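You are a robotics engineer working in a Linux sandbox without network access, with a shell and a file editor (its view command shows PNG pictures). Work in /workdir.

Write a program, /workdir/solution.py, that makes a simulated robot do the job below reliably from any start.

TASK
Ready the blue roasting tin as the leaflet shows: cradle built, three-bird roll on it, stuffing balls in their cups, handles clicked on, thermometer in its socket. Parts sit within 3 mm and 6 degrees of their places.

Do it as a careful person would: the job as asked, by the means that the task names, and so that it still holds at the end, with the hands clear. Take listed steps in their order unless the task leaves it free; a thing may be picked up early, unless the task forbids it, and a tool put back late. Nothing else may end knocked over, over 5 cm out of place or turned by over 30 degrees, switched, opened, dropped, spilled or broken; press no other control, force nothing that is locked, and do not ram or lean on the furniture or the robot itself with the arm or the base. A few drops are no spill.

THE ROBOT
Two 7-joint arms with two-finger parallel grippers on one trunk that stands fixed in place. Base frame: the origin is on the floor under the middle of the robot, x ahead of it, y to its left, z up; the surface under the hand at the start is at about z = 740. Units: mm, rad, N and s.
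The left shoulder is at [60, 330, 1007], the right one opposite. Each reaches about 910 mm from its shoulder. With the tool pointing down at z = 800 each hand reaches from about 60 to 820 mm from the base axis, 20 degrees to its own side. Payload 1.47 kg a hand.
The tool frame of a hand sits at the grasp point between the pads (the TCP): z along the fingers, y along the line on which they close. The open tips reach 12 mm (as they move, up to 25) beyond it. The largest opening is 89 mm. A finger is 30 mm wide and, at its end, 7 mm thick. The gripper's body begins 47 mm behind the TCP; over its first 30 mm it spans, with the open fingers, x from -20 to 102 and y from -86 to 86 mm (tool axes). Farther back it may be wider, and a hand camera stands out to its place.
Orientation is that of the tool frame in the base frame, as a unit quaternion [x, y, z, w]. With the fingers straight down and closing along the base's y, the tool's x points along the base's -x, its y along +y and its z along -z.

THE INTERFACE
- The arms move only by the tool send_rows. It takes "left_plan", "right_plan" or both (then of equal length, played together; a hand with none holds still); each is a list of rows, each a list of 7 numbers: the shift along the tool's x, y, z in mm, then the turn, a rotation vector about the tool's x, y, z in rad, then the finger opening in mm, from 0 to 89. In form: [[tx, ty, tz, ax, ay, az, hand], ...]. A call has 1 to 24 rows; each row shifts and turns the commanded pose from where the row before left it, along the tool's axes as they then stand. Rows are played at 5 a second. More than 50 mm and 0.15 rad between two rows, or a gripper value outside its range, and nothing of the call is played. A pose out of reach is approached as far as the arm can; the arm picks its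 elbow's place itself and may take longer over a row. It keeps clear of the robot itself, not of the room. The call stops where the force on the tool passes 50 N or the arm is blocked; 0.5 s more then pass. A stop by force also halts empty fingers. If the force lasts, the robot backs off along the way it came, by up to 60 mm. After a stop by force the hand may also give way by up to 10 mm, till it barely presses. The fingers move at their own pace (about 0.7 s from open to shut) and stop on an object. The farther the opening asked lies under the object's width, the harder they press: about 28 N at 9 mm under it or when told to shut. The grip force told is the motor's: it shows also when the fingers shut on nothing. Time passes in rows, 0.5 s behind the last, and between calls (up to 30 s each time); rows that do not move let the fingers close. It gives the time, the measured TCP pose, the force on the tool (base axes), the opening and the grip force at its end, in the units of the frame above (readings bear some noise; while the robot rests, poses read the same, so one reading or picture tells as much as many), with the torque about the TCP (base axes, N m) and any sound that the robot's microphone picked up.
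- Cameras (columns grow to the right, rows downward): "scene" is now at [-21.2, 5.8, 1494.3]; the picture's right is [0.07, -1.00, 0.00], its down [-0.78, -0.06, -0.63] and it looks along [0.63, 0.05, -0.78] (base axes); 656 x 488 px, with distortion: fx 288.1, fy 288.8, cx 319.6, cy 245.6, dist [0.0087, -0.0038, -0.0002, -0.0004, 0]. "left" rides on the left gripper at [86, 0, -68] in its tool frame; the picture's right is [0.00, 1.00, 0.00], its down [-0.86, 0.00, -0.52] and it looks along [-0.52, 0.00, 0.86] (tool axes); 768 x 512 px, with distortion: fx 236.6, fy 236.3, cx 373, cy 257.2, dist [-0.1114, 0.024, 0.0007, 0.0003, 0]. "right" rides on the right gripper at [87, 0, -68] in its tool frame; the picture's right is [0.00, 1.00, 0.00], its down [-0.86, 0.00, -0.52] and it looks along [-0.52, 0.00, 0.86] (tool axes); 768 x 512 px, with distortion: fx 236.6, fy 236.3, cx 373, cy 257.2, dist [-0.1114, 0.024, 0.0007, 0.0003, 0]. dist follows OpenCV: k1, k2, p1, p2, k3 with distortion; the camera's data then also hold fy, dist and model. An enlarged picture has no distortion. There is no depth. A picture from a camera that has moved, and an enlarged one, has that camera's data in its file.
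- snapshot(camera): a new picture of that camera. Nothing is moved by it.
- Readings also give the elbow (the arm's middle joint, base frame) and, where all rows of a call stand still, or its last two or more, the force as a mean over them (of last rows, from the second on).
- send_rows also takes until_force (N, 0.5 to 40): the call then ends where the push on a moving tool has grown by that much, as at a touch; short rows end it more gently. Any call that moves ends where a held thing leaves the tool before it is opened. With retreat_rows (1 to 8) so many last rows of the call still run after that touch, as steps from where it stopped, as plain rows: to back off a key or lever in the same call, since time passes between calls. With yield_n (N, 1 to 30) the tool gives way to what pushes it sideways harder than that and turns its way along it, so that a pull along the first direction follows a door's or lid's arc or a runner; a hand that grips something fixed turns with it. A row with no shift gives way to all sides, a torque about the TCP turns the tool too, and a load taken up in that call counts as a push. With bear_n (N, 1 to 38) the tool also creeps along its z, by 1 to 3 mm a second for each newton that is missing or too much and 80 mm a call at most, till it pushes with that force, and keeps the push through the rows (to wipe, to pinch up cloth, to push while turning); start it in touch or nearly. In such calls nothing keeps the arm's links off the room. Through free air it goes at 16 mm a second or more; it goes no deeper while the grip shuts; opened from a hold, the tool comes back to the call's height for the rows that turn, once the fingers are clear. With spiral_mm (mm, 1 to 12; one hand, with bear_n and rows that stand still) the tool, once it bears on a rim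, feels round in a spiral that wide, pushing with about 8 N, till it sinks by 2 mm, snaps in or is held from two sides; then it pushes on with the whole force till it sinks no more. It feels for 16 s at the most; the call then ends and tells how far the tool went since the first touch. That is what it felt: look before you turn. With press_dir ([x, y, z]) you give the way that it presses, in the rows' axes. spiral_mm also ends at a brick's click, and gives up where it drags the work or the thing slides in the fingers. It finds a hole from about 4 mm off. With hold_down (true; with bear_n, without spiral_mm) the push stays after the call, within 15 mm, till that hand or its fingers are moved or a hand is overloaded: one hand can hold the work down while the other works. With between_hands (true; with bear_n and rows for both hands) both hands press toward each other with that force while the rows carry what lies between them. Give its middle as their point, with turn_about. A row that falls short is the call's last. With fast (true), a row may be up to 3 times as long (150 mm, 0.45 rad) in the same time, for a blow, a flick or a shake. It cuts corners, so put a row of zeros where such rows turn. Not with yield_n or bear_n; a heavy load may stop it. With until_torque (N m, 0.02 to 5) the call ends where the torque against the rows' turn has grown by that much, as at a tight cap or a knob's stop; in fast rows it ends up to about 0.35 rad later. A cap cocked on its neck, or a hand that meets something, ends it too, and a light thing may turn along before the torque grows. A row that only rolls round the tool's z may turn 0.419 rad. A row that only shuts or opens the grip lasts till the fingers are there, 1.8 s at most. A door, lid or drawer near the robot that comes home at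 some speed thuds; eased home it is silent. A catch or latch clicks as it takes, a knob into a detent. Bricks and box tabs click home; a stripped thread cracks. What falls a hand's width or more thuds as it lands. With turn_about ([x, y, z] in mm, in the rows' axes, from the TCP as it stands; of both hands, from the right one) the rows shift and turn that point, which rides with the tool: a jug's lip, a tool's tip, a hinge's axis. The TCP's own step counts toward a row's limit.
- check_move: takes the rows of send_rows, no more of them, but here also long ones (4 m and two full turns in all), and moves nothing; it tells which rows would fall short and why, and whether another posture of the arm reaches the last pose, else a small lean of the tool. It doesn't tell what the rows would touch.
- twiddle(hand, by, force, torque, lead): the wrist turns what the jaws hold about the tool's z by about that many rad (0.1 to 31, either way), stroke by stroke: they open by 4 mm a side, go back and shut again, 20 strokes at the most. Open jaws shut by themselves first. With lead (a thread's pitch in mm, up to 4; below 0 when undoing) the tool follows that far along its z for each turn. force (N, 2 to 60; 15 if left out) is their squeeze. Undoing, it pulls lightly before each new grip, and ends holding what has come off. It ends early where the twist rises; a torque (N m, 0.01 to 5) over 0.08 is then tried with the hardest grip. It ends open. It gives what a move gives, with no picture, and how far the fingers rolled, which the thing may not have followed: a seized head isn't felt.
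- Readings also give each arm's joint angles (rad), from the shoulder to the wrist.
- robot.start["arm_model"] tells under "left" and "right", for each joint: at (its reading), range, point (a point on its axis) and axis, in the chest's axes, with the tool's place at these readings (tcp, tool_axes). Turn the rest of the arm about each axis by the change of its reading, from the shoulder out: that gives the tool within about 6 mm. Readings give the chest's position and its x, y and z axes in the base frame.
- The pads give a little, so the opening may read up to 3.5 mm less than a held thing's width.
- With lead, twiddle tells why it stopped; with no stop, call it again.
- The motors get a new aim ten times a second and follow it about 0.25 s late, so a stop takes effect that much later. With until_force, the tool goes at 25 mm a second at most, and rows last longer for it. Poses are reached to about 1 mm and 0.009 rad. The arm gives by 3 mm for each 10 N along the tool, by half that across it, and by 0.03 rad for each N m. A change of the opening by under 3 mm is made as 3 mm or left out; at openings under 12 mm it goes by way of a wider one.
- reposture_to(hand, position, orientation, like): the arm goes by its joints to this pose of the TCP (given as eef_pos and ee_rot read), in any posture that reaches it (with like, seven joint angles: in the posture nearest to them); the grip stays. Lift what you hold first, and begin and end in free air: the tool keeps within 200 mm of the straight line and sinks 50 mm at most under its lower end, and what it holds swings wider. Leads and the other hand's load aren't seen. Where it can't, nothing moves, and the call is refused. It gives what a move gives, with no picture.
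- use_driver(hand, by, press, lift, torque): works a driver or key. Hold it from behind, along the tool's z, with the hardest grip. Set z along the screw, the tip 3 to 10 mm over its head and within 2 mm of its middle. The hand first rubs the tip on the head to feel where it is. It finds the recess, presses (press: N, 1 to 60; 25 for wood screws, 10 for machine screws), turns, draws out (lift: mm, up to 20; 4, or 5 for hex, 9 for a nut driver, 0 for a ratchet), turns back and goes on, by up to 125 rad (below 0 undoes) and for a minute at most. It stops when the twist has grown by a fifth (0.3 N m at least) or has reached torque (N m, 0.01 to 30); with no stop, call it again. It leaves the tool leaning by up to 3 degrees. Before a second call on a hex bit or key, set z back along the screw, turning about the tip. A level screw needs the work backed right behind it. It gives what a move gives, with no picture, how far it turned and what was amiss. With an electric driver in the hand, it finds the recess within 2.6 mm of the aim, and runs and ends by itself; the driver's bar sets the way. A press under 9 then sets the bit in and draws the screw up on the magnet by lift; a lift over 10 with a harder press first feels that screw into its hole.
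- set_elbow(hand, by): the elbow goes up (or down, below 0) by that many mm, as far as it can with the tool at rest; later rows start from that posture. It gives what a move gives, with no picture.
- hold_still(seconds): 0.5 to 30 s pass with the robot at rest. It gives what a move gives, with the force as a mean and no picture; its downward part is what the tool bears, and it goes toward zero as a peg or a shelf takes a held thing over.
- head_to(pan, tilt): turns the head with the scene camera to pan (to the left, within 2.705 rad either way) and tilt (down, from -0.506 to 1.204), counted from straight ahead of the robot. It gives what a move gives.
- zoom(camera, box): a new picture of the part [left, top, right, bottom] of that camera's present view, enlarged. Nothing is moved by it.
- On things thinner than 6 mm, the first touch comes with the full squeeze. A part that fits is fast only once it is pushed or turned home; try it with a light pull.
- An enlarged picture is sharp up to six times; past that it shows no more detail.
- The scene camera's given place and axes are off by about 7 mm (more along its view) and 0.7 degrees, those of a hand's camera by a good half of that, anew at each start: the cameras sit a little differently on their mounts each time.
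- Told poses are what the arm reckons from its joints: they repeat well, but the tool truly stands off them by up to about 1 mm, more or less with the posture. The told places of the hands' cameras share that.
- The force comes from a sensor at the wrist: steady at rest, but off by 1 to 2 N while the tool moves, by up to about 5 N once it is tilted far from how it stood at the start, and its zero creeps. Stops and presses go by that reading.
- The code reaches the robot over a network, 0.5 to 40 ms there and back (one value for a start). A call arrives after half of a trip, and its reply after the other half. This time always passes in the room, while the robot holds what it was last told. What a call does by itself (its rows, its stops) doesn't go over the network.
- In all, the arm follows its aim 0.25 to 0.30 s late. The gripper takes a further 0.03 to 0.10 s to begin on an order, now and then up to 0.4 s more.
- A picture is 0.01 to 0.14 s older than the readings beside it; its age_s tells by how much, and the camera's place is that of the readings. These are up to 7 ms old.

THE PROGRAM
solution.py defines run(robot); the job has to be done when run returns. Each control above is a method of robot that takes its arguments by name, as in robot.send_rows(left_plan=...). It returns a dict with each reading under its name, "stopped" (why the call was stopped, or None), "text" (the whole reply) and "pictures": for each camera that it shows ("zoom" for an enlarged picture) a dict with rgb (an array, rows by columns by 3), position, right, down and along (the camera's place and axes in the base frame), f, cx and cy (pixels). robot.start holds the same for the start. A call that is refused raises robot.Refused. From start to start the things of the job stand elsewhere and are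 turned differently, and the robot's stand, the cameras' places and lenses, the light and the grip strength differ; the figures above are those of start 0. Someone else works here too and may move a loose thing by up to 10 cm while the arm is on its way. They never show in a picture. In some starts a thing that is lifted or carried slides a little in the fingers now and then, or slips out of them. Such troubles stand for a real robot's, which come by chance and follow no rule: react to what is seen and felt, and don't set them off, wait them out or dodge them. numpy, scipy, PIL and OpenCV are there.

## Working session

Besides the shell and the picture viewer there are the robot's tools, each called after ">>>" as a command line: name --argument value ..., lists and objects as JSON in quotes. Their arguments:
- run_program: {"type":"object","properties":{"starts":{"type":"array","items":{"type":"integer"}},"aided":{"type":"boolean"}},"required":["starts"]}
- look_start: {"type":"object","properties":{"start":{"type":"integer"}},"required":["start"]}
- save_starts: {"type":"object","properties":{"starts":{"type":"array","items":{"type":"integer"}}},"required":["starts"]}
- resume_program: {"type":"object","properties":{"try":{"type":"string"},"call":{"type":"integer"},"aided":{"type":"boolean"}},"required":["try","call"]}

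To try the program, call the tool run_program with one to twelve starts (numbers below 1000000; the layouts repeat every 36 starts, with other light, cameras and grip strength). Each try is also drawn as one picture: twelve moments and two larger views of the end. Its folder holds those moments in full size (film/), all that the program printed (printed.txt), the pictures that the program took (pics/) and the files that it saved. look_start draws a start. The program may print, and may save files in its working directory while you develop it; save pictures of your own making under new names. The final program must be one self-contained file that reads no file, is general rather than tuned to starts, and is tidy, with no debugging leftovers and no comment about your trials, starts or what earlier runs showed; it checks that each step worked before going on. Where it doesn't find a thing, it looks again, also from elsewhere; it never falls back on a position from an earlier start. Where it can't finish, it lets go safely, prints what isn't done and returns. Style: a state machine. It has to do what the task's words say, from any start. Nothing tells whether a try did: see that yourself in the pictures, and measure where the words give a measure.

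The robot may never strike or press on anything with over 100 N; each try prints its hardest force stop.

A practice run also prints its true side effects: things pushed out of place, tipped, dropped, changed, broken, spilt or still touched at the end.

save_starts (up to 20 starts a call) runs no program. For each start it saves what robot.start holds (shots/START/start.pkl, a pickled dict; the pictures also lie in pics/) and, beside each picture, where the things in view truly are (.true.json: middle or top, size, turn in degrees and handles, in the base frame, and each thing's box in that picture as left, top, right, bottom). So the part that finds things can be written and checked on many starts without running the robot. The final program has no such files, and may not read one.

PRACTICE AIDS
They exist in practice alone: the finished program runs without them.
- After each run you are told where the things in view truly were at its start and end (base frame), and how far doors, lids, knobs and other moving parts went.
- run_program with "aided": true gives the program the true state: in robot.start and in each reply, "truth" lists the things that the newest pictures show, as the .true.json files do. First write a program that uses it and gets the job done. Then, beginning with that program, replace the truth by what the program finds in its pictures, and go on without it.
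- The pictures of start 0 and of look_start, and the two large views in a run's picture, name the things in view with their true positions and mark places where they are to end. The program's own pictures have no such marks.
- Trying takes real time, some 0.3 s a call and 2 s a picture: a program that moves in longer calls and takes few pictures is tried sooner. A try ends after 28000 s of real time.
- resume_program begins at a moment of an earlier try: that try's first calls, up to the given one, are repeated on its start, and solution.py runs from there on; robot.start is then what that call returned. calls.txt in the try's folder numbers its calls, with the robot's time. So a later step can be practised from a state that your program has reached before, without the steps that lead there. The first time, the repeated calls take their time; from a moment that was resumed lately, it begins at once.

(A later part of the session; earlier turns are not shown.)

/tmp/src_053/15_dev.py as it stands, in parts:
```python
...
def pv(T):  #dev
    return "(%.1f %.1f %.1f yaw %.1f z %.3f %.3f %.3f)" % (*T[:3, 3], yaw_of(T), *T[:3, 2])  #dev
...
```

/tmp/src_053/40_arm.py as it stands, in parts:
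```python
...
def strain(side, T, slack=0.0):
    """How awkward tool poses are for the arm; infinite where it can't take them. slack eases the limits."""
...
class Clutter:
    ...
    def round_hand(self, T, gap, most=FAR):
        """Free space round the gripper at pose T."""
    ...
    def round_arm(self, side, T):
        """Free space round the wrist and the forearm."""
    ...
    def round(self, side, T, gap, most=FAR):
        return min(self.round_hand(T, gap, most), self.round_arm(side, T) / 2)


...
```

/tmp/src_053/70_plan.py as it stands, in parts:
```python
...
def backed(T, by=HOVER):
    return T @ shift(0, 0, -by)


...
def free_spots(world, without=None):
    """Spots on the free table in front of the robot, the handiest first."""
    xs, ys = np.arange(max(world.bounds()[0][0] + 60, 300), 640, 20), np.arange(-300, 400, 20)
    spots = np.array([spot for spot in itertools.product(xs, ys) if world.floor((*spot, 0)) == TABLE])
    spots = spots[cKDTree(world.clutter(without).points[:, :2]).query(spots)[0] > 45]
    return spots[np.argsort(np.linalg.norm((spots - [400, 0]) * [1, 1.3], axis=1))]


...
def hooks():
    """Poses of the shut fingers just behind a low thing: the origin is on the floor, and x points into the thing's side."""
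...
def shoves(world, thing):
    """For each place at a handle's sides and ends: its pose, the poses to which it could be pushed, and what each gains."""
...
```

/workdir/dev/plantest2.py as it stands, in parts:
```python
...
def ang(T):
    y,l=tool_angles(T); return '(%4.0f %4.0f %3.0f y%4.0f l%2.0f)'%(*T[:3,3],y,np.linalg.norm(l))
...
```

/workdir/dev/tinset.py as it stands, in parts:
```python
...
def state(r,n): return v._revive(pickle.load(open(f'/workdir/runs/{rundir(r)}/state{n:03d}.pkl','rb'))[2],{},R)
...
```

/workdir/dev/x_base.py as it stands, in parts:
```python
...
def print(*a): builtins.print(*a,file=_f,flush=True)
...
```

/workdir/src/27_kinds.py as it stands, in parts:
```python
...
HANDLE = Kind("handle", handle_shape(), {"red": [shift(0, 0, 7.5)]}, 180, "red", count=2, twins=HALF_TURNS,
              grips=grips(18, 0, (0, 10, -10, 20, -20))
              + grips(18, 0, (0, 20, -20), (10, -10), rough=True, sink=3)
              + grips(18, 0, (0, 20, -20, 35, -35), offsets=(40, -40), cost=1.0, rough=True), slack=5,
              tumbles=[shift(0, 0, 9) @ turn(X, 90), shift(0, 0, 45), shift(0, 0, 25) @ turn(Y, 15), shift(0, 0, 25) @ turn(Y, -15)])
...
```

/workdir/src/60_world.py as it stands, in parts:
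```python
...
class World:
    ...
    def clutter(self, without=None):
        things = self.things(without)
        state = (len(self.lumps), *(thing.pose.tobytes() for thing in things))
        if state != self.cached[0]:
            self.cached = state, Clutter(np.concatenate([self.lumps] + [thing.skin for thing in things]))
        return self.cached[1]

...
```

View /workdir/m1.png

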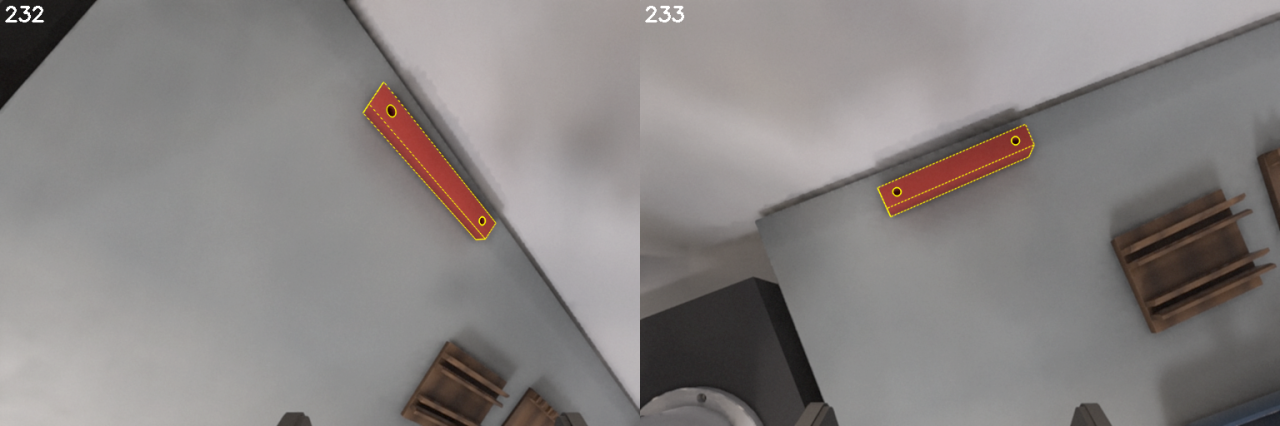

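```bash
cd /workdir && cat dev/plantest2.py | head -70; cat > dev/hookwhy.py <<'E'
import sys; sys.path.insert(0,'/workdir/dev')
from plantest2 import *
j=state('053_start20',97); w=j.world
t=[t for t in w.loose if t.kind is HANDLE][0]; print(pv(t.pose), 'free spot',free_spots(w)[0])
cl=w.clutter(t); H=hooks(); print(len(H))
for face,ends,gains in shoves(w,t):
    P=face@np.array([g.pose for g in H]); 
    for side in (1,):
        st=np.array([strain(side,V) for V in (P,backed(P))]); ok=np.isfinite(st).all(0)
        rows=sorted(((min(cl.round_hand(T,0,12),cl.round_hand(backed(T),0,12)),min(cl.round_arm(side,T),cl.round_arm(side,backed(T)))/2,ang(T)) for T in P[ok]),key=lambda r:-min(r[:2]))
        print(pv(face),gains.max().round(1),ok.sum(),[(round(a,1),round(b,1),c) for a,b,c in rows[:2]])
E
python3 dev/hookwhy.py
```

```text
import sys; sys.path.insert(0,'/workdir/dev')
from tinset import *
v.log=lambda *a:None
def ang(T):
    y,l=tool_angles(T); return '(%4.0f %4.0f %3.0f y%4.0f l%2.0f)'%(*T[:3,3],y,np.linalg.norm(l))
def job_of(k):
    for r in sorted(glob.glob(f'/workdir/runs/0[2-9][0-9]_start{k}'),reverse=True):
        r=r.split('/')[-1]
        for n in range(4):
            try: j=state(r,n)
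            except Exception as e: break
            if j.world.tin and not j.world.placed and not j.world.held and not any(j.world.missing(kd) for kd in PARTS[:5]):
                j.world.steps=leaflet_steps(); return j
def play(w,hands,verbose=False,stop=None):
    for h in hands: h.aim=h.pose=h.gate.copy()
    out=[]
    for it in range(30):
        pl=w.due()
        if not pl or pl.kind is stop: break
        kind=pl.kind; t0=time.time(); things=[t for t in w.loose if t.kind is kind]
        if not things: out.append('no '+kind.name); break
        m=plan_step(w,hands,things,pl)
        if not m: out.append(kind.name+':NONE'); t=things[0]; out.append(str(t.pose[:3,3].round())+str((w.tin.pose@pl.pose)[:3,3].round())); w.loose.remove(t); pl.part=t; t.pose=w.tin.pose@pl.pose; continue
        t1=time.time(); h=m.hand; s=h.name[0]
        if h is not hands[0]:
            if plan_path(hands[0],hands[0].gate,w.clutter()) is None: s+='!park'
            hands[0].aim=hands[0].gate.copy(); hands.reverse()
        if not m.grip:
            h.opening=h.gap=m.opening; s+='!to'*(plan_path(h,backed(m.pick),w.clutter()) is None); h.aim=backed(m.put); d=(m.put-m.pick)[:3,3]; L=np.linalg.norm(d); d=d/L
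            loc=carry(inverse(m.thing.pose),carry(m.pick,(0,0,24))); dl=m.thing.pose[:3,:3].T@d
            c=carry(m.thing.pose,(np.clip(loc[0],-66,66),-9*np.sign(dl[1]),0) if abs(dl[1])>.7 else (-66*np.sign(dl[0]),0,0)); t=m.thing
            for i in range(10): t=pushed(t,c+i*d*(L-2.5)/10,d*(L-2.5)/10)
            m.thing.pose=t.pose; out.append(s+'>drag(%.0f,%.0f,%.0f)'%(loc[0],*(L*dl[:2]))); continue
        h.opening=h.gap=m.grip.width+kind.margin
        if plan_path(h,backed(m.pick),w.clutter()) is None: s+='!to'+ang(h.aim)+ang(backed(m.pick))
        w.loose.remove(m.thing); held=inverse(m.pick)@m.thing.pose; h.opening=h.gap=m.grip.width
        h.aim=raised(m.pick,50)
        if plan_path(h,raised(m.put,50),w.clutter(),carry(held,kind.shape.skin[::2])) is None: s+='!carry'+ang(h.aim)+ang(raised(m.put,50))
        h.aim=backed(m.put); m.thing.pose=m.put@held
        if m.place: m.place.part=m.thing
        else: w.loose.append(m.thing); s+='>rest%d'%kind.grips.index(m.grip)
        if verbose: print(kind.name,s,ang(m.pick),ang(m.put),kind.grips.index(m.grip),'%.1f %.1f'%(t1-t0,time.time()-t1))
        out.append(s)
    return out
if __name__=='__main__':
  for k in [int(a) for a in sys.argv[1:] if a!='v']:
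    j=job_of(k); T0=time.time()
    if not j: print(k,'none'); continue
    print(k,pv(j.world.tin.pose)[:28],' '.join(play(j.world,list(j.world.hands),'v' in sys.argv)),round(time.time()-T0),flush=True)
(359.6 481.4 750.9 yaw 4.0 z 0.041 -0.006 0.999) free spot [400   0]
864
(359.0 490.3 740.0 yaw -86.0 z 0.000 0.000 1.000) 79.7 571 [(np.float64(-1.2), np.float64(12.5), '( 358  505 763 y   4 l51)'), (np.float64(-1.2), np.float64(12.5), '( 358  505 763 y-176 l51)')]
(334.0 488.6 740.0 yaw -86.0 z 0.000 0.000 1.000) 41.7 560 [(np.float64(-0.3), np.float64(1.6), '( 334  501 769 y-146 l44)'), (np.float64(-0.3), np.float64(1.6), '( 334  501 769 y  34 l44)')]
(383.9 492.1 740.0 yaw -86.0 z 0.000 0.000 1.000) 41.1 588 [(np.float64(-1.0), np.float64(11.8), '( 383  507 763 y   4 l51)'), (np.float64(-1.0), np.float64(11.8), '( 383  507 763 y-176 l51)')]
(307.1 486.8 740.0 yaw -86.0 z 0.000 0.000 1.000) 19.1 512 [(np.float64(-0.1), np.float64(3.4), '( 308  498 771 y-116 l44)'), (np.float64(-0.1), np.float64(3.4), '( 305  498 771 y -56 l44)')]
(410.9 493.9 740.0 yaw -86.0 z 0.000 0.000 1.000) 20.9 608 [(np.float64(-1.2), np.float64(0.7), '( 412  505 771 y-116 l44)'), (np.float64(-1.8), np.float64(-1.0), '( 410  507 765 y   4 l44)')]
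```

```bash
cd /workdir && grep -v "^play\|zoom" runs/053_start21/log.txt | sed -n '/^move/,$p' | cut -c1-175 | grep -v "^    [lr] t .*q \[.*\]  $" | head -70; python3 dev/why.py 053_start21 8 frame
```

```text
move left frame (476.2 449.0 791.7 yaw -6.2 z -0.000 -0.000 -1.000) -> (564.9 64.7 787.7 yaw -0.0 z -0.000 -0.000 -1.000) True
== AIM
    r t 110.8 [ 519.59 -200.81 1100.17] e [-0.41  0.81 -0.17  0.23 -0.11  0.  ] F [ 0.1  0.  -0.1] M [0.01 0.01 0.  ] gap 88.8 0.1 q [0.469 0.003 -0.197 1.658 0.003 1.482 0.27
    r t 112.8 [ 259.59 -450.31 1169.77] e [-260.41  250.31  -69.77    0.     -0.23    0.23] F [ 0.1  0.  -0.1] M [0.01 0.03 0.  ] gap 88.8 0.2 q [-0.543 -0.731 0.002 2.065 0.0
    l t 115.4 [ 519.67  200.8  1100.76] e [289.67 159.2   99.24   0.23  -0.     0.11] F [0.1 0.3 0. ] M [-0.05 -0.01  0.01] gap 88.8 0.0 q [0.230 0.005 0.045 1.651 -0.003 1.48
    l t 119.2 [471.98 404.03 862.16] e [ 0.71  0.19 -0.49 -0.24 -0.1   0.07] F [-0.1  0.2  0.3] M [-0.04 -0.03  0.01] gap 19.5 0.2 q [0.021 -0.012 -0.199 2.381 0.000 0.775 -0.
    l t 121.0 [476.78 449.33 862.16] e [ 0.56 -0.36 -0.49 -0.24 -0.1   0.07] F [0.2 0.1 0.2] M [-0.02  0.01  0.01] gap 19.5 0.1 q [-0.033 0.035 -0.248 2.328 0.014 0.784 -0.400
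  fit frame (475.8 449.0 748.2 yaw 84.0 z -0.004 0.001 1.000) moved [-0.12  0.41  0.17 -0.24  0.02  0.2 ] proof 0.72
  fit frame (475.8 448.9 748.2 yaw 84.0 z -0.005 0.001 1.000) moved [-0.13  0.36  0.2  -0.28  0.02  0.19] proof 0.72
== GRASP
    l t 123.8 [475.68 449.13 824.26] e [ 0.22 -0.14 -0.42  0.04  0.1   0.27] F [0.2 0.2 0.2] M [-0.04  0.01  0.01] gap 19.5 0.0 q [-0.037 0.110 -0.243 2.372 0.045 0.660 -0.422
  fit frame (475.4 449.2 748.2 yaw 84.0 z -0.004 0.001 1.000) moved [ 0.25  0.37  0.   -0.   -0.    0.02] proof 0.77
    l t 126.8 [475.78 449.33 792.06] e [ 0.16 -0.36 -0.22  0.04  0.1   0.27] F [ 0.5  0.5 -0.1] M [-0.08  0.07  0.01] gap 19.5 0.1 q [-0.045 0.192 -0.230 2.386 0.084 0.567 -0.
    l t 127.7 [475.78 449.33 792.16] e [ 0.16 -0.36 -0.32  0.04  0.1   0.27] F [0.6 0.5 0.2] M [-0.08  0.06  0.01] gap 5.9 21.7 q [-0.045 0.192 -0.230 2.386 0.084 0.567 -0.450
held [-0.16  0.36  0.32 -0.04 -0.1  -0.27]
  fit frame (476.0 449.2 749.4 yaw -96.3 z -0.006 -0.003 1.000) moved [-0.19  0.53  1.06  0.21  0.25 -0.1 ] proof 0.75
  in hand [ 0.21 -0.01 -0.74  0.25  0.11  0.1 ]
== LIFT
    l t 129.6 [475.48 449.43 842.76] e [-0.14 -0.43 -0.92  0.04  0.1   0.27] F [ 0.4  0.2 -0.6] M [-0.04  0.06  0.  ] gap 5.9 21.9 q [-0.038 0.066 -0.243 2.358 0.026 0.716 -0.
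  fit frame (475.7 449.4 800.5 yaw -96.4 z -0.001 -0.003 1.000) moved [ 0.   -0.14  0.5  -0.28 -0.    0.  ] proof 0.75
  in hand [ 0.28 -0.   -1.24  0.25 -0.18  0.1 ]
  fit frame (475.3 449.4 800.8 yaw -96.4 z 0.003 -0.004 1.000) moved [ 0.   -0.47  0.83 -0.57 -0.    0.  ] proof 0.76
  in hand [ 0.16 -0.   -1.57  0.25 -0.46  0.1 ]
  slid? [0.76 0.75 0.76]
== CARRY
checkpoint 4 call 70
    l t 132.0 [479.98 431.42 900.36] e [ -85.   -366.77  -43.      0.11    0.24    5.93] F [0.2 0.  0. ] M [-0.01  0.   -0.01] gap 0.0 18.6 q [-0.017 -0.045 -0.218 2.295 -0.01
SETBACK the arm was stopped on its way
== RECOVER
checkpoint 5 call 71
LOST frame
== INSPECT
checkpoint 6 call 71
    l t 134.8 [586.9  204.25 916.96] e [ 0.1   0.35  0.1   0.1  -0.13 -0.06] F [0.4 0.2 0.2] M [-0.04  0.04  0.01] gap 0.0 18.1 q [0.227 0.283 0.010 1.827 -0.005 1.031 0.005] 
    l t 136.8 [585.53 100.98 916.86] e [-0.27  0.    0.2   0.25  0.07 -0.12] F [ 0.3  0.3 -0.3] M [-0.06  0.03  0.01] gap 0.0 18.1 q [0.337 0.386 0.089 1.682 -0.044 1.072 0.03
  fit tin (565.6 159.4 740.0 yaw -89.9 z -0.001 0.004 1.000) moved [ 0.36  0.28  0.04  0.08 -0.2   0.05] proof 0.83
== CHOOSE
checkpoint 7 call 75
== SEARCH
    l t 139.7 [548.96 204.16 929.76] e [-0.05 -0.33 -0.08 -0.11 -0.01  0.05] F [0.4 0.5 0.1] M [-0.07  0.06  0.  ] gap 88.8 0.0 q [0.276 0.152 -0.026 1.967 0.005 1.023 0.431] 
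    l t 142.1 [512.17 306.31 941.96] e [-0.47  0.23  0.35  0.02  0.26  0.12] F [0.4 0.5 0.2] M [-0.08  0.04  0.  ] gap 88.8 0.1 q [0.183 -0.031 -0.129 2.152 -0.009 1.016 0.834
    l t 144.4 [476.05 410.1  954.86] e [ 0.41  0.36  0.07  0.16 -0.02  0.34] F [ 0.1  0.1 -0.2] M [-0.03  0.01  0.01] gap 88.8 0.0 q [0.044 -0.140 -0.225 2.225 -0.037 1.052 1.
    l t 146.7 [495.07 423.5  945.56] e [-0.35  0.15 -0.59 -0.05  0.1   0.26] F [0.2 0.2 0.1] M [-0.05  0.03  0.  ] gap 88.8 0.1 q [0.056 -0.059 -0.262 2.169 -0.021 1.028 0.656
    l t 149.1 [518.75 440.65 933.76] e [ 0.05  0.13 -0.75  0.11  0.01  0.14] F [0.4 0.3 0.1] M [-0.06  0.05  0.  ] gap 88.8 0.1 q [0.038 0.045 -0.278 2.089 0.012 1.009 -0.010]
    l t 151.3 [512.61 422.06 933.56] e [ 0.32  0.23 -0.55  0.24  0.08  0.13] F [0.8 0.2 0.1] M [-0.04  0.12  0.  ] gap 88.8 0.0 q [0.049 0.009 -0.248 2.133 0.000 0.998 -0.480]
    l t 153.7 [504.64 400.34 933.06] e [-0.12  0.1  -0.05  0.31  0.11  0.17] F [0.  0.4 0.2] M [-0.07  0.01  0.01] gap 88.8 0.1 q [0.070 -0.031 -0.223 2.178 -0.009 0.988 -1.04
searching [479.98 431.42 740.  ] [31, 32, 33]
  fit handle (505.4 512.4 748.2 yaw 0.9 z -0.001 0.001 1.000) moved [-0.62 -0.29  0.65 -0.07 -0.03  0.31] proof 0.32
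  fit handle (432.2 555.4 747.2 yaw 177.1 z -0.002 0.003 1.000) moved [ 1.13  0.49 -0.3   0.17  0.12  0.43] proof 0.73
  fit frame (470.8 401.0 747.8 yaw 84.0 z -0.003 0.001 1.000) moved [-0.31  0.17 -0.17 -0.17  0.06  0.21] proof 0.52
  fit rod (679.6 443.8 760.1 yaw 87.3 z -0.000 -0.005 1.000) moved [ 0.7  -1.32  0.58  0.   -0.3   0.05] proof 0.61
  fit rod (647.4 445.8 760.6 yaw 87.3 z -0.000 -0.002 1.000) moved [ 1.17 -1.04  1.06  0.   -0.14  0.04] proof 0.62
  fit rod (615.3 447.3 760.4 yaw 87.3 z -0.000 -0.003 1.000) moved [ 1.06 -0.88  0.9   0.   -0.16  0.05] proof 0.59
strays frame [('(492.6 469.2 752.3 yaw 90.5 z -0.065 0.973 0.220)', 0.72), ('(380.8 609.3 744.8 yaw -89.9 z 0.008 -0.475 0.880)', 0.35), ('(400.2 609.8 744.1 yaw -89.8 z 0.008
strays handle [('(505.4 512.3 748.0 yaw 0.9 z -0.007 0.007 1.000)', 0.33), ('(507.5 528.4 762.7 yaw 1.5 z 0.019 -0.996 -0.091)', 0.32)]
== CHOOSE
checkpoint 8 call 85
== SEARCH
    l t 186.2 [545.68 300.32 932.86] e [-0.55  0.31  0.15  0.02  0.34  0.21] F [0.4 0.4 0.3] M [-0.06  0.06  0.  ] gap 88.8 0.1 q [0.180 0.087 -0.120 2.039 0.012 1.011 -0.045]
    l t 189.0 [592.57 188.01 933.16] e [-0.52  0.02 -0.15  0.17  0.2   0.36] F [0.2 0.5 0.5] M [-0.1   0.02 -0.01] gap 88.8 0.0 q [0.353 0.300 -0.103 1.758 0.030 1.086 1.044] 
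    l t 191.3 [597.05 169.23 933.56] e [-0.58  0.13 -0.55  0.19  0.26  0.39] F [0.6 0.4 0. ] M [-0.07  0.08 -0.01] gap 88.8 0.0 q [0.318 0.330 -0.028 1.714 0.005 1.098 0.578] 
    l t 193.6 [601.92 146.67 933.16] e [-1.1   0.59 -0.15  0.26  0.19  0.01] F [0.5 0.3 0.3] M [-0.05  0.07 -0.01] gap 88.8 0.1 q [0.312 0.367 0.017 1.662 -0.012 1.110 0.010] 
    l t 195.9 [586.83 134.44 932.86] e [-0.53  0.93  0.17  0.35  0.22  0.24] F [0.3 0.2 0.4] M [-0.03  0.05  0.  ] gap 88.8 0.0 q [0.271 0.332 0.099 1.716 -0.038 1.091 -0.464]
    l t 198.3 [569.38 119.64 933.46] e [ 0.36  0.51 -0.45  0.34 -0.31 -0.12] F [0.2 0.4 0.1] M [-0.07  0.03  0.  ] gap 88.8 0.0 q [0.227 0.300 0.188 1.763 -0.072 1.082 -1.018]
searching [565.44 159.6  740.  ] [34, 35, 36]
  fit ball (407.8 -29.4 754.3 yaw 0.0 z 0.000 0.000 1.000) moved [-2.39 -0.7  -1.01  0.    0.    0.  ] proof 1.0
  fit thermometer (729.8 121.0 760.3 yaw 80.8 z -0.172 -0.985 -0.020) moved [-0.86  0.57 -0.11 -0.54  0.3  -0.  ] proof 0.64
strays handle []
== CHOOSE
checkpoint 9 call 94
room (181.1 612.5 740.0 yaw 0.0 z 0.000 0.000 1.000) tin (565.4 159.6 740.0 yaw -89.9 z 0.000 0.000 1.000) stand (734.9 59.9 740.0 yaw 0.0 z 0.000 0.000 1.000) 18189
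(470.8 401.0 747.8 yaw 84.0 z -0.003 0.001 1.000)
0   l ( 471  401 792 y  -6 l 0) [0.2 0.  0. ] 5.8 77.3
1   l ( 467  401 791 y  -6 l 8) [0.8 0.1 0.3] 4.0 78.2
2   l ( 477  400 791 y 174 l16) [inf inf inf] 2.3 82.7
3   l ( 474  401 791 y  -6 l 8) [0. 0. 0.] 4.1 80.2
4   l ( 477  400 791 y  -6 l16) [0. 0. 0.] 2.3 82.7
5 R l ( 419  407 827 y  84 l 0) [0.1 0.1 0.1] 12.0 88.7
6 R l ( 418  400 821 y  84 l25) [0.8 0.5 0.4] 12.0 144.5
7 R l ( 522  389 821 y -96 l25) [0.3 0.3 0.3] 12.0 156.7
8 R l ( 418  402 832 y  84 l45) [1.7 1.4 1.3] 12.0 172.7
9 R l ( 522  391 832 y -96 l45) [0.4 0.3 0.4] 12.0 173.0
10 R l ( 418  397 831 y  84 l55) [2.  1.8 1.7] 12.0 147.0
11 R l ( 522  386 831 y -96 l55) [0.4 0.4 0.4] 12.0 147.3
14 R l ( 523  396 827 y  84 l 0) [0.1 0.1 0.1] 12.0 95.7
15 R l ( 522  389 821 y  84 l25) [0.6 0.5 0.4] 12.0 156.7
16 R l ( 418  400 821 y -96 l25) [0.3 0.3 0.3] 12.0 144.5
17 R l ( 522  391 832 y  84 l45) [1.5 1.3 1.2] 12.0 173.0
18 R l ( 418  402 832 y -96 l45) [0.4 0.3 0.4] 12.0 172.7
19 R l ( 522  386 831 y  84 l55) [1.8 1.6 1.5] 12.0 147.3
20 R l ( 418  397 831 y -96 l55) [0.4 0.3 0.4] 12.0 147.0
(492.6 469.2 752.3 yaw 90.5 z -0.065 0.973 0.220)
6 R l ( 436  536 775 y  93 l52) [0.2 0.2 0.2] -27.5 -77.8
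7 R l ( 540  542 776 y -87 l52) [1.7 1.6 1.6] -16.8 -82.1
8 R l ( 435  547 775 y  93 l32) [0.2 0.2 0.2] -23.3 -61.0
9 R l ( 539  553 776 y -87 l32) [1.5 1.4 1.4] -25.1 -61.3
10 R l ( 435  545 779 y  94 l22) [0.2 0.2 0.2] -25.7 -52.5
11 R l ( 539  551 781 y -86 l22) [1.2 1.2 1.1] -26.0 -61.7
12 R l ( 436  529 788 y  94 l 3) [0.4 0.1 0.1] -16.2 -25.4
13 R l ( 540  536 790 y -86 l 3) [0.2 0.2 0.2] -19.3 -30.5
15 R l ( 540  542 776 y  93 l52) [0.3 0.3 0.3] -25.0 -82.1
16 R l ( 436  536 775 y -87 l52) [2.1 1.9 1.9] -22.7 -77.8
17 R l ( 539  553 776 y  93 l32) [0.2 0.2 0.2] -25.1 -61.3
18 R l ( 435  547 775 y -87 l32) [1.8 1.7 1.7] -23.3 -61.0
19 R l ( 539  551 781 y  94 l22) [0.2 0.2 0.2] -26.0 -61.7
20 R l ( 435  545 779 y -86 l22) [1.6 1.4 1.4] -25.7 -52.5
21 R l ( 540  536 790 y  94 l 3) [0.2 0.1 0.1] -19.3 -30.5
22 R l ( 436  529 788 y -86 l 3) [0.5 0.3 0.3] -16.2 -25.4
```

```bash
cd /workdir && grep -H -A1 "held thing left" runs/0[345]*/log.txt | grep "left the" | sed 's/runs\///; s/\/log.txt//' | awk '{print $1}' | sort | uniq -c | head -40; grep -H "^LOST" runs/0[2345]*/printed.txt | sed 's/runs\///; s/\/printed.txt//'
```

```text
      3 030_start10:
      1 030_start13:
      2 030_start7:
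      1 040_start0:
      1 040_start12:
      7 040_start16:
      7 042_start14:
      1 042_start4:
      4 042_start6:
      9 043_start14:
      1 053_start19:
      1 053_start21:
      1 053_start23:
      4 053_start24:
024_start1:LOST rod [674. 464. 873.] 181
024_start1:LOST rod [673. 465. 831.] 202
024_start1:LOST rod [620. 320. 816.] 296
024_start6:LOST rod [758. 389. 831.] 193
024_start6:LOST handle [468. 172. 840.] 529
024_start7:LOST ball [445. 263. 831.] 528
024_start8:LOST handle [525. 400. 798.] 502
024_start9:LOST frame [507. -14. 900.] 50
026_start0:LOST frame [570. 270. 842.] 53
026_start0:LOST frame [601. 233. 841.] 102
026_start10:LOST frame [464. 268. 841.] 55
026_start10:LOST frame [429.  67. 838.] 190
026_start11:LOST frame [608. 352. 842.] 53
026_start11:LOST frame [663. 207. 837.] 101
026_start11:LOST rod [740. 440. 830.] 172
026_start11:LOST rod [734. 413. 876.] 216
026_start11:LOST rod [770. 438. 831.] 257
026_start11:LOST rod [768. 440. 811.] 277
026_start11:LOST rod [800. 438. 809.] 348
026_start11:LOST rod [800. 438. 812.] 367
026_start11:LOST rod [830. 438. 809.] 415
026_start11:LOST rod [833. 438. 812.] 434
026_start12:LOST frame [566. -34. 838.] 55
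026_start13:LOST frame [483. 225. 900.] 55
026_start13:LOST frame [465. 253. 842.] 138
026_start13:LOST rod [715. 364. 861.] 213
026_start13:LOST rod [747. 366. 829.] 256
026_start13:LOST rod [620. 356. 871.] 302
026_start13:LOST rod [619. 358. 830.] 344
026_start13:LOST ball [405.  -7. 798.] 522
026_start13:LOST ball [ 381. -139.  827.] 633
026_start13:LOST handle [414. 145. 867.] 794
026_start14:LOST frame [595.  78. 900.] 57
026_start15:LOST frame [483. 270. 840.] 85
026_start2:LOST frame [565. -35. 837.] 55
026_start3:LOST frame [420. 404. 842.] 53
026_start3:LOST frame [434. 340. 842.] 102
026_start3:LOST ball [365. -83. 828.] 548
026_start3:LOST ball [464. 110. 900.] 589
026_start4:LOST frame [456. 315. 882.] 55
026_start4:LOST frame [458. 315. 843.] 101
026_start4:LOST rod [596. 237. 875.] 145
026_start4:LOST rod [678. 341. 831.] 249
026_start4:LOST ball [ 710. -114.  930.] 676
026_start4:LOST handle [503. 371. 837.] 794
026_start4:LOST handle [387. 262. 822.] 851
026_start5:LOST frame [499. 246. 842.] 55
026_start5:LOST frame [492. 271. 841.] 102
026_start5:LOST rod [705. 356. 841.] 150
026_start5:LOST rod [617. 192. 875.] 225
026_start5:LOST rod [611. 361. 832.] 271
026_start7:LOST frame [619. 231. 839.] 55
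026_start7:LOST frame [490. 299. 839.] 124
027_start9:LOST handle [501. 228. 874.] 601
030_start10:LOST rod [610. 317. 875.] 162
030_start10:LOST rod [636. 384. 818.] 312
030_start10:LOST rod [612. 315. 815.] 369
030_start7:LOST roll [545. 175. 873.] 311
040_start16:LOST rod [780. 483. 825.] 324
040_start16:LOST rod [754. 457. 875.] 355
042_start14:LOST roll [615.  60. 865.] 312
042_start14:LOST roll [612.  58. 867.] 374
042_start6:LOST rod [790. 390. 825.] 297
042_start6:LOST roll [ 701. -186.  838.] 375
042_start6:LOST ball [701.   8. 783.] 460
053_start21:LOST frame [480. 431. 900.] 71
053_start24:LOST frame [615. 256. 878.] 162
053_start24:LOST roll [ 676. -139.  876.] 418
053_start24:LOST handle [488. 407. 900.] 720
```

```bash
cd /workdir && grep -v "^play\|zoom\|^    [lr] t\|checkpoint" runs/053_start24/log.txt | sed -n '/LOST frame/,/^move.*rod/p' | cut -c1-175 | head -70; grep -n "POST_GRIPS\|rough" /tmp/src_042/*.py | cut -c1-200 | head -30
```

```text
LOST frame
== INSPECT
  fit tin (615.1 160.2 740.1 yaw -90.0 z -0.000 0.000 1.000) moved [ 0.07  0.03  0.11  0.02 -0.01  0.03] proof 0.77
  fit frame (615.5 65.4 744.0 yaw -90.2 z 0.000 0.000 1.000) moved [-0.2   0.47  0.    0.    0.   -0.17] proof 0.6
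  fit frame (615.9 65.3 744.5 yaw -90.1 z -0.004 0.003 1.000) moved [-0.13  0.81  0.45  0.24 -0.19 -0.02] proof 0.61
placed frame [-0.2   0.47  0.    0.    0.   -0.17]
== CHOOSE
== SEARCH
searching [614.79 256.34 740.  ] [58, 59, 60]
  fit ball (439.4 203.5 753.9 yaw 0.0 z 0.000 0.000 1.000) moved [-1.16  1.47 -2.66  0.    0.    0.  ] proof 1.0
  fit ball (452.3 131.2 753.4 yaw 0.0 z 0.000 0.000 1.000) moved [-1.69  0.63 -2.86  0.    0.    0.  ] proof 1.0
strays frame [('(581.6 292.6 743.5 yaw 89.9 z 0.001 -0.002 1.000)', 0.54), ('(485.0 398.4 757.9 yaw -90.6 z -0.045 -0.157 0.987)', 0.44), ('(475.6 406.0 749.6 yaw -90.3 z -0.1
== CHOOSE
== CONFIRM
searching [581.64 292.63 743.5 ] [61, 62, 63] close frame
strays frame [('(581.7 292.2 744.1 yaw 89.8 z -0.001 -0.000 1.000)', 0.67), ('(556.5 293.0 745.9 yaw -91.7 z 0.113 -0.023 0.993)', 0.28)]
== CHOOSE
== CONFIRM
== CHOOSE
move left frame (634.0 292.1 823.0 yaw -90.2 z 0.001 0.000 -1.000) -> (461.7 52.3 826.9 yaw 0.0 z 0.000 -0.000 -1.000) False
== AIM
  fit frame (581.6 292.2 744.6 yaw 89.8 z -0.000 -0.002 1.000) moved [-0.06  0.12  0.46  0.03 -0.12  0.  ] proof 0.74
  fit frame (581.6 292.2 744.6 yaw 89.8 z -0.000 -0.002 1.000) moved [-0.06  0.11  0.47  0.02 -0.13  0.  ] proof 0.74
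== GRASP
  fit frame (581.8 292.2 744.6 yaw 89.9 z -0.000 -0.002 1.000) moved [ 0.07 -0.2   0.    0.    0.    0.  ] proof 0.75
held [ 0.26  0.66 -0.3   0.18 -0.13 -0.17]
  fit frame (582.1 292.5 744.5 yaw -90.2 z 0.002 -0.006 1.000) moved [-0.39  0.06  0.05  0.03  0.25  0.16] proof 0.71
  in hand [ 0.22 -0.02 -0.22  0.03 -0.38 -0.16]
== LIFT
  fit frame (581.5 292.0 794.5 yaw -90.2 z 0.001 -0.006 1.000) moved [-0.17  0.   -0.51 -0.    0.03  0.  ] proof 0.77
  in hand [ 0.09 -0.02  0.3   0.03 -0.41 -0.16]
  fit frame (581.5 292.0 794.5 yaw -90.2 z 0.001 -0.006 1.000) moved [-0.17 -0.   -0.52  0.    0.04 -0.  ] proof 0.77
  in hand [ 0.09 -0.02  0.3   0.03 -0.42 -0.16]
  slid? [0.73 0.77 0.77]
== CARRY
  fit frame (465.4 0.7 799.0 yaw -0.2 z 0.036 -0.002 0.999) moved [ 4.84  0.    1.07 -0.    1.67  0.  ] proof 0.16
  fit frame (457.9 0.8 786.4 yaw -0.2 z 0.042 -0.002 0.999) moved [ -2.55   0.   -11.62  -0.     2.01   0.  ] proof 0.44
  in hand [ 0.36 -0.03 11.45  0.03 -2.39 -0.16]
  slid? [0.09 0.09 0.44]
SLID [ 0.13 -0.01 11.66 -0.01 -2.01 -0.  ]
== CARRY
  fit frame (459.8 0.1 797.7 yaw -0.2 z 0.008 -0.002 1.000) moved [-0.    0.    0.01  0.    0.03 -0.  ] proof 0.43
  in hand [ 0.39 -0.03 11.45  0.03 -2.42 -0.16]
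  fit frame (459.8 0.1 797.7 yaw -0.2 z 0.008 -0.002 1.000) moved [-0.01 -0.    0.01 -0.    0.03  0.  ] proof 0.43
  in hand [ 0.39 -0.03 11.44  0.03 -2.42 -0.16]
  slid? [0.43 0.43 0.43]
== SEAT
seat height -1.48 error [ 0.48 -0.15]
== RELEASE
== CHOOSE
move left frame (461.3 3.3 789.8 yaw -90.3 z -0.004 -0.139 -0.990) -> (611.7 255.2 787.4 yaw -0.0 z 0.139 -0.000 -0.990) True
== AIM
  fit frame (462.7 1.6 740.7 yaw 0.3 z -0.004 0.002 1.000) moved [ 1.61  1.74 -5.71 -0.14 -0.42  0.6 ] proof 0.54
  fit frame (462.8 1.7 740.3 yaw 0.3 z -0.005 0.002 1.000) moved [ 1.71  1.82 -6.07 -0.1  -0.5   0.62] proof 0.54
== GRASP
  fit frame (463.2 1.5 740.7 yaw 0.1 z -0.004 0.002 1.000) moved [ 0.49 -0.04  0.   -0.   -0.   -0.19] proof 0.6
held [ 0.68  0.08 -0.12  0.17 -0.05 -0.15]
  fit frame (463.0 2.0 740.1 yaw -179.8 z -0.001 0.003 1.000) moved [-0.01 -0.57 -0.41 -0.05 -0.18  0.07] proof 0.58
  in hand [ 0.1  -0.14  0.21 -0.16 -0.1  -0.09]
== LIFT
  fit frame (462.5 1.9 789.8 yaw -179.8 z -0.001 0.002 1.000) moved [ 0.   -0.15 -0.1  -0.06  0.    0.  ] proof 0.59
  in hand [-0.02 -0.14  0.29 -0.16 -0.16 -0.09]
  fit frame (462.5 1.9 789.8 yaw -179.8 z -0.001 0.002 1.000) moved [-0.   -0.15 -0.1  -0.06 -0.   -0.  ] proof 0.59
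  in hand [-0.02 -0.14  0.29 -0.16 -0.16 -0.09]
  slid? [0.59 0.59 0.59]
== CARRY
  fit tin (614.9 159.9 740.4 yaw -90.0 z -0.001 -0.001 1.000) moved [ 0.29 -0.17  0.4   0.07  0.04  0.02] proof 0.78
  fit frame (615.1 255.7 792.5 yaw -90.5 z -0.000 -0.000 1.000) moved [ 0.   -0.17 -0.37 -0.02  0.    0.  ] proof 0.63
  in hand [-0.1  -0.14  0.56 -0.16 -0.12 -0.09]
  fit frame (615.1 255.7 792.5 yaw -90.5 z -0.000 -0.000 1.000) moved [-0.   -0.18 -0.39 -0.02  0.    0.  ] proof 0.62
/tmp/src_042/27_kinds.py:8:    """A pose of the tool in a thing's frame, and how wide the thing is there. A rough grip only serves to shift it.
/tmp/src_042/27_kinds.py:15:    rough: bool = False
/tmp/src_042/27_kinds.py:70:def grips(width, depth, pitches=(0,), rolls=(0,), offsets=(0,), at=np.eye(4), cost=0.0, rough=False, sink=0.0):
/tmp/src_042/27_kinds.py:73:                 width, cost + 0.03 * abs(offset) + 0.01 * abs(roll), rough, sink)
/tmp/src_042/27_kinds.py:82:POST_GRIPS = [grip for y, (pitch, offset, depth) in itertools.product((52.3, -52.3), (
/tmp/src_042/27_kinds.py:84:              for grip in grips(11, depth, (pitch,), offsets=(offset,), at=shift(0, y, 58), rough=True)]
/tmp/src_042/27_kinds.py:91:             grips=grips(6, 0, (0, 8, 16, -8, -16), at=flat(0, 0, 19, 90)) + POST_GRIPS, margin=14, slack=14,
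/tmp/src_042/27_kinds.py:96:           + grips(6.5, 4.5, (0, 15, -15), offsets=(20, -20, 40, -40, 60, -60), rough=True, sink=3)
/tmp/src_042/27_kinds.py:97:           + grips(6.5, 2, (10, -10), offsets=(0, 40, -40), cost=3.0, rough=True, sink=3),
/tmp/src_042/27_kinds.py:106:            + grips(31, 3.5, (0, 4, 7, 10, 20), (15, -15, 21, -21), (0, 4), cost=0.5) + grips(31, 5, (38, 45), rough=True),
/tmp/src_042/27_kinds.py:110:              + grips(18, 0, (0, 20, -20), (10, -10), rough=True, sink=3)
/tmp/src_042/27_kinds.py:111:              + grips(18, 0, (0, 20, -20, 35, -35), offsets=(40, -40), cost=1.0, rough=True), slack=5,
/tmp/src_042/27_kinds.py:119:                   + grips(39, 5, (60, -60, 75, -75, 90, -90, 105, -105, 120, -120), rough=True)
/tmp/src_042/27_kinds.py:120:                   + grips(13, -7, (0, 20, -20), at=turn(X, 90), rough=True)
/tmp/src_042/27_kinds.py:122:                                                                 at=shift(0, 0, z) @ turn(Y, 90), cost=1.0, rough=True)],
/tmp/src_042/35_find.py:56:        """Scores and rough poses between low and high at which the picture looks like this kind of thing, the best first."""
/tmp/src_042/50_hand.py:82:        """Passes through the poses, one a row. False if the move was cut short."""
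/tmp/src_042/70_plan.py:84:def plan_move(world, hands, things, goals, rough=False):
/tmp/src_042/70_plan.py:87:    holds = [grip for grip in kind.grips if rough or not grip.rough]
/tmp/src_042/70_plan.py:148:        move = plan_move(world, hands, things, onward.thing.pose @ np.array(kind.twins), rough=True)
/tmp/src_042/80_job.py:273:            self.lose_sight_of((astray or things)[0], "can't be brought to its place")
/tmp/src_042/80_job.py:407:        seat = None if move.grip.rough else plan_put(world, hand, move.grip.width, seats(world, world.due()))
```

```bash
cd /workdir && cat dev/x_drop.py; for d in runs/026_*; do echo "$d: $(grep -c 'LOST frame' $d/printed.txt) $(tail -1 $d/printed.txt | cut -c1-150)"; done; grep -B1 -A1 "left the tool" runs/053_start24/log.txt runs/053_start21/log.txt| grep -A1 "play" | cut -c1-400 | sed 's/e \[.*gap/gap/; s/q \[.*\]//'
```

```text
DROP = {"frame": 0.5, "rod": 0.35, "roll": 0.6, "ball": 0.25, "handle": 0.5, "thermometer": 0.6}
_run0 = Job.run
def _run(job, state=State.START):
    import sys
    rng = np.random.default_rng(int(abs(job.hands[0].pose[0, 3]) * 1000 + job.robot.start["pictures"]["left"]["f"] * 1e3) + SEED)
    send, doom = job.robot.send_rows, {"at": None, "count": Counter()}
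    names = list(DROP); first = FIRST[int(job.robot.start["pictures"]["left"]["f"] * 1e3 + SEED) % len(FIRST)]
    print("drops from", names[first])
    for n in names[:first]: DROP[n] = 0
    DROP[names[first]] = max(DROP[names[first]], 0.5 + 0.4 * (first != 3 and first != 1))
    lift0, carry0 = job.lift, job.carry
    class Wrapped:
        def __getattr__(s, k): return getattr(job.robot, k)
        def send_rows(s, **kw):
            if doom.get("now") and job.world.held:
                key = [k for k in kw if k.endswith("_plan")][0]; rows = kw[key]
                k = int(len(rows) * doom["u"]); gap = job.hand.gap
                kw[key] = rows[:k] + [r[:6] + [min(gap + 14, 89.0)] for r in rows[k:k + 2]]
                r = dict(send(**kw)); r["stopped"] = "INJECTED: the held thing left the tool"; doom["now"] = doom["at"] = None
                return r
            return send(**kw)
    for h in job.hands: h.robot = Wrapped()
    def lift():
        name = job.world.held.kind.name; doom["at"] = None
        if rng.random() < DROP.get(name, 0) and job.setbacks == 0:
            doom["at"] = "lift" if rng.random() < 0.3 else "carry"; doom["u"] = rng.uniform(0.6, 0.99) if doom["at"] == "lift" else rng.uniform(0, 0.99)
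        doom["now"] = doom["at"] == "lift"
        return lift0()
    def carry_():
        doom["now"] = doom["at"] == "carry"
        return carry0()
    Job.lift, Job.carry = lambda s: lift(), lambda s: carry_()
    _run0(job, state)
Job.run = _run
SEED = 0; FIRST = [0, 1, 1, 2, 3, 4, 0]
runs/026_start0: 2 Stopped because the frame can't be brought to its place. Not in place: 1 x frame, 5 x rod, 1 x roll, 8 x ball, 2 x handle, 1 x thermometer
runs/026_start10: 2 Stopped because the frame can't be brought to its place. Not in place: 1 x frame, 5 x rod, 1 x roll, 8 x ball, 2 x handle, 1 x thermometer
runs/026_start11: 2 Stopped because the ball can't be brought to its place. Not in place: 8 x ball, 2 x handle, 1 x thermometer
runs/026_start12: 1 Stopped because the frame can't be brought to its place. Not in place: 2 x frame, 5 x rod, 1 x roll, 8 x ball, 2 x handle, 1 x thermometer
runs/026_start13: 2 LOST handle [414. 145. 867.] 794
runs/026_start14: 1 Stopped because a frame is not in sight. Not in place: 1 x frame, 5 x rod, 1 x roll, 8 x ball, 2 x handle, 1 x thermometer
runs/026_start15: 1 Stopped because the frame can't be brought to its place. Not in place: 1 x frame, 5 x rod, 1 x roll, 8 x ball, 2 x handle, 1 x thermometer
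runs/026_start2: 1 Stopped because a frame is not in sight. Not in place: 2 x frame, 5 x rod, 1 x roll, 8 x ball, 2 x handle, 1 x thermometer
runs/026_start3: 2 Stopped because the ball can't be brought to its place. Not in place: 4 x ball, 2 x handle, 1 x thermometer
runs/026_start4: 2 setback in CHECK the thermometer doesn't sit right
runs/026_start5: 2 Stopped because the rod isn't where it was. Not in place: 1 x rod, 1 x roll, 8 x ball, 2 x handle, 1 x thermometer
runs/026_start7: 2 Stopped because the frame can't be brought to its place. Not in place: 1 x frame, 5 x rod, 1 x roll, 8 x ball, 2 x handle, 1 x thermometer
runs/053_start24/log.txt-play 11 {}
runs/053_start24/log.txt:    l t 353.9 [614.49 256.74 837.77] gap 0.0 22.9  stopped in row 10 (left hand): the held thing left the tool; the commanded pose is now the measured one 
--
runs/053_start24/log.txt-play 6 {}
runs/053_start24/log.txt:    l t 793.1 [ 675.45 -138.23  836.74] gap 44.0 0.1  stopped in row 6 (left hand): the held thing left the tool; the commanded pose is now the measured one 
runs/053_start24/log.txt-play 1 {}
runs/053_start24/log.txt:    l t 793.6 [ 675.45 -138.33  836.74] gap 44.0 0.1  stopped in row 1 (left hand): the held thing left the tool; the commanded pose is now the measured one 
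--
runs/053_start24/log.txt-play 22 {}
runs/053_start24/log.txt:    l t 1339.0 [488.3  407.14 859.57] gap 7.3 0.0  stopped in row 8 (left hand): the held thing left the tool; the commanded pose is now the measured one 
--
runs/053_start21/log.txt-play 24 {}
runs/053_start21/log.txt:    l t 132.0 [479.98 431.42 900.36] gap 0.0 18.6  stopped in row 7 (left hand): the held thing left the tool; the commanded pose is now the measured one 
```

```bash
cd /workdir && python3 dev/fits.py 053_start21 640 2 31 33
```

```text
(no output)
```

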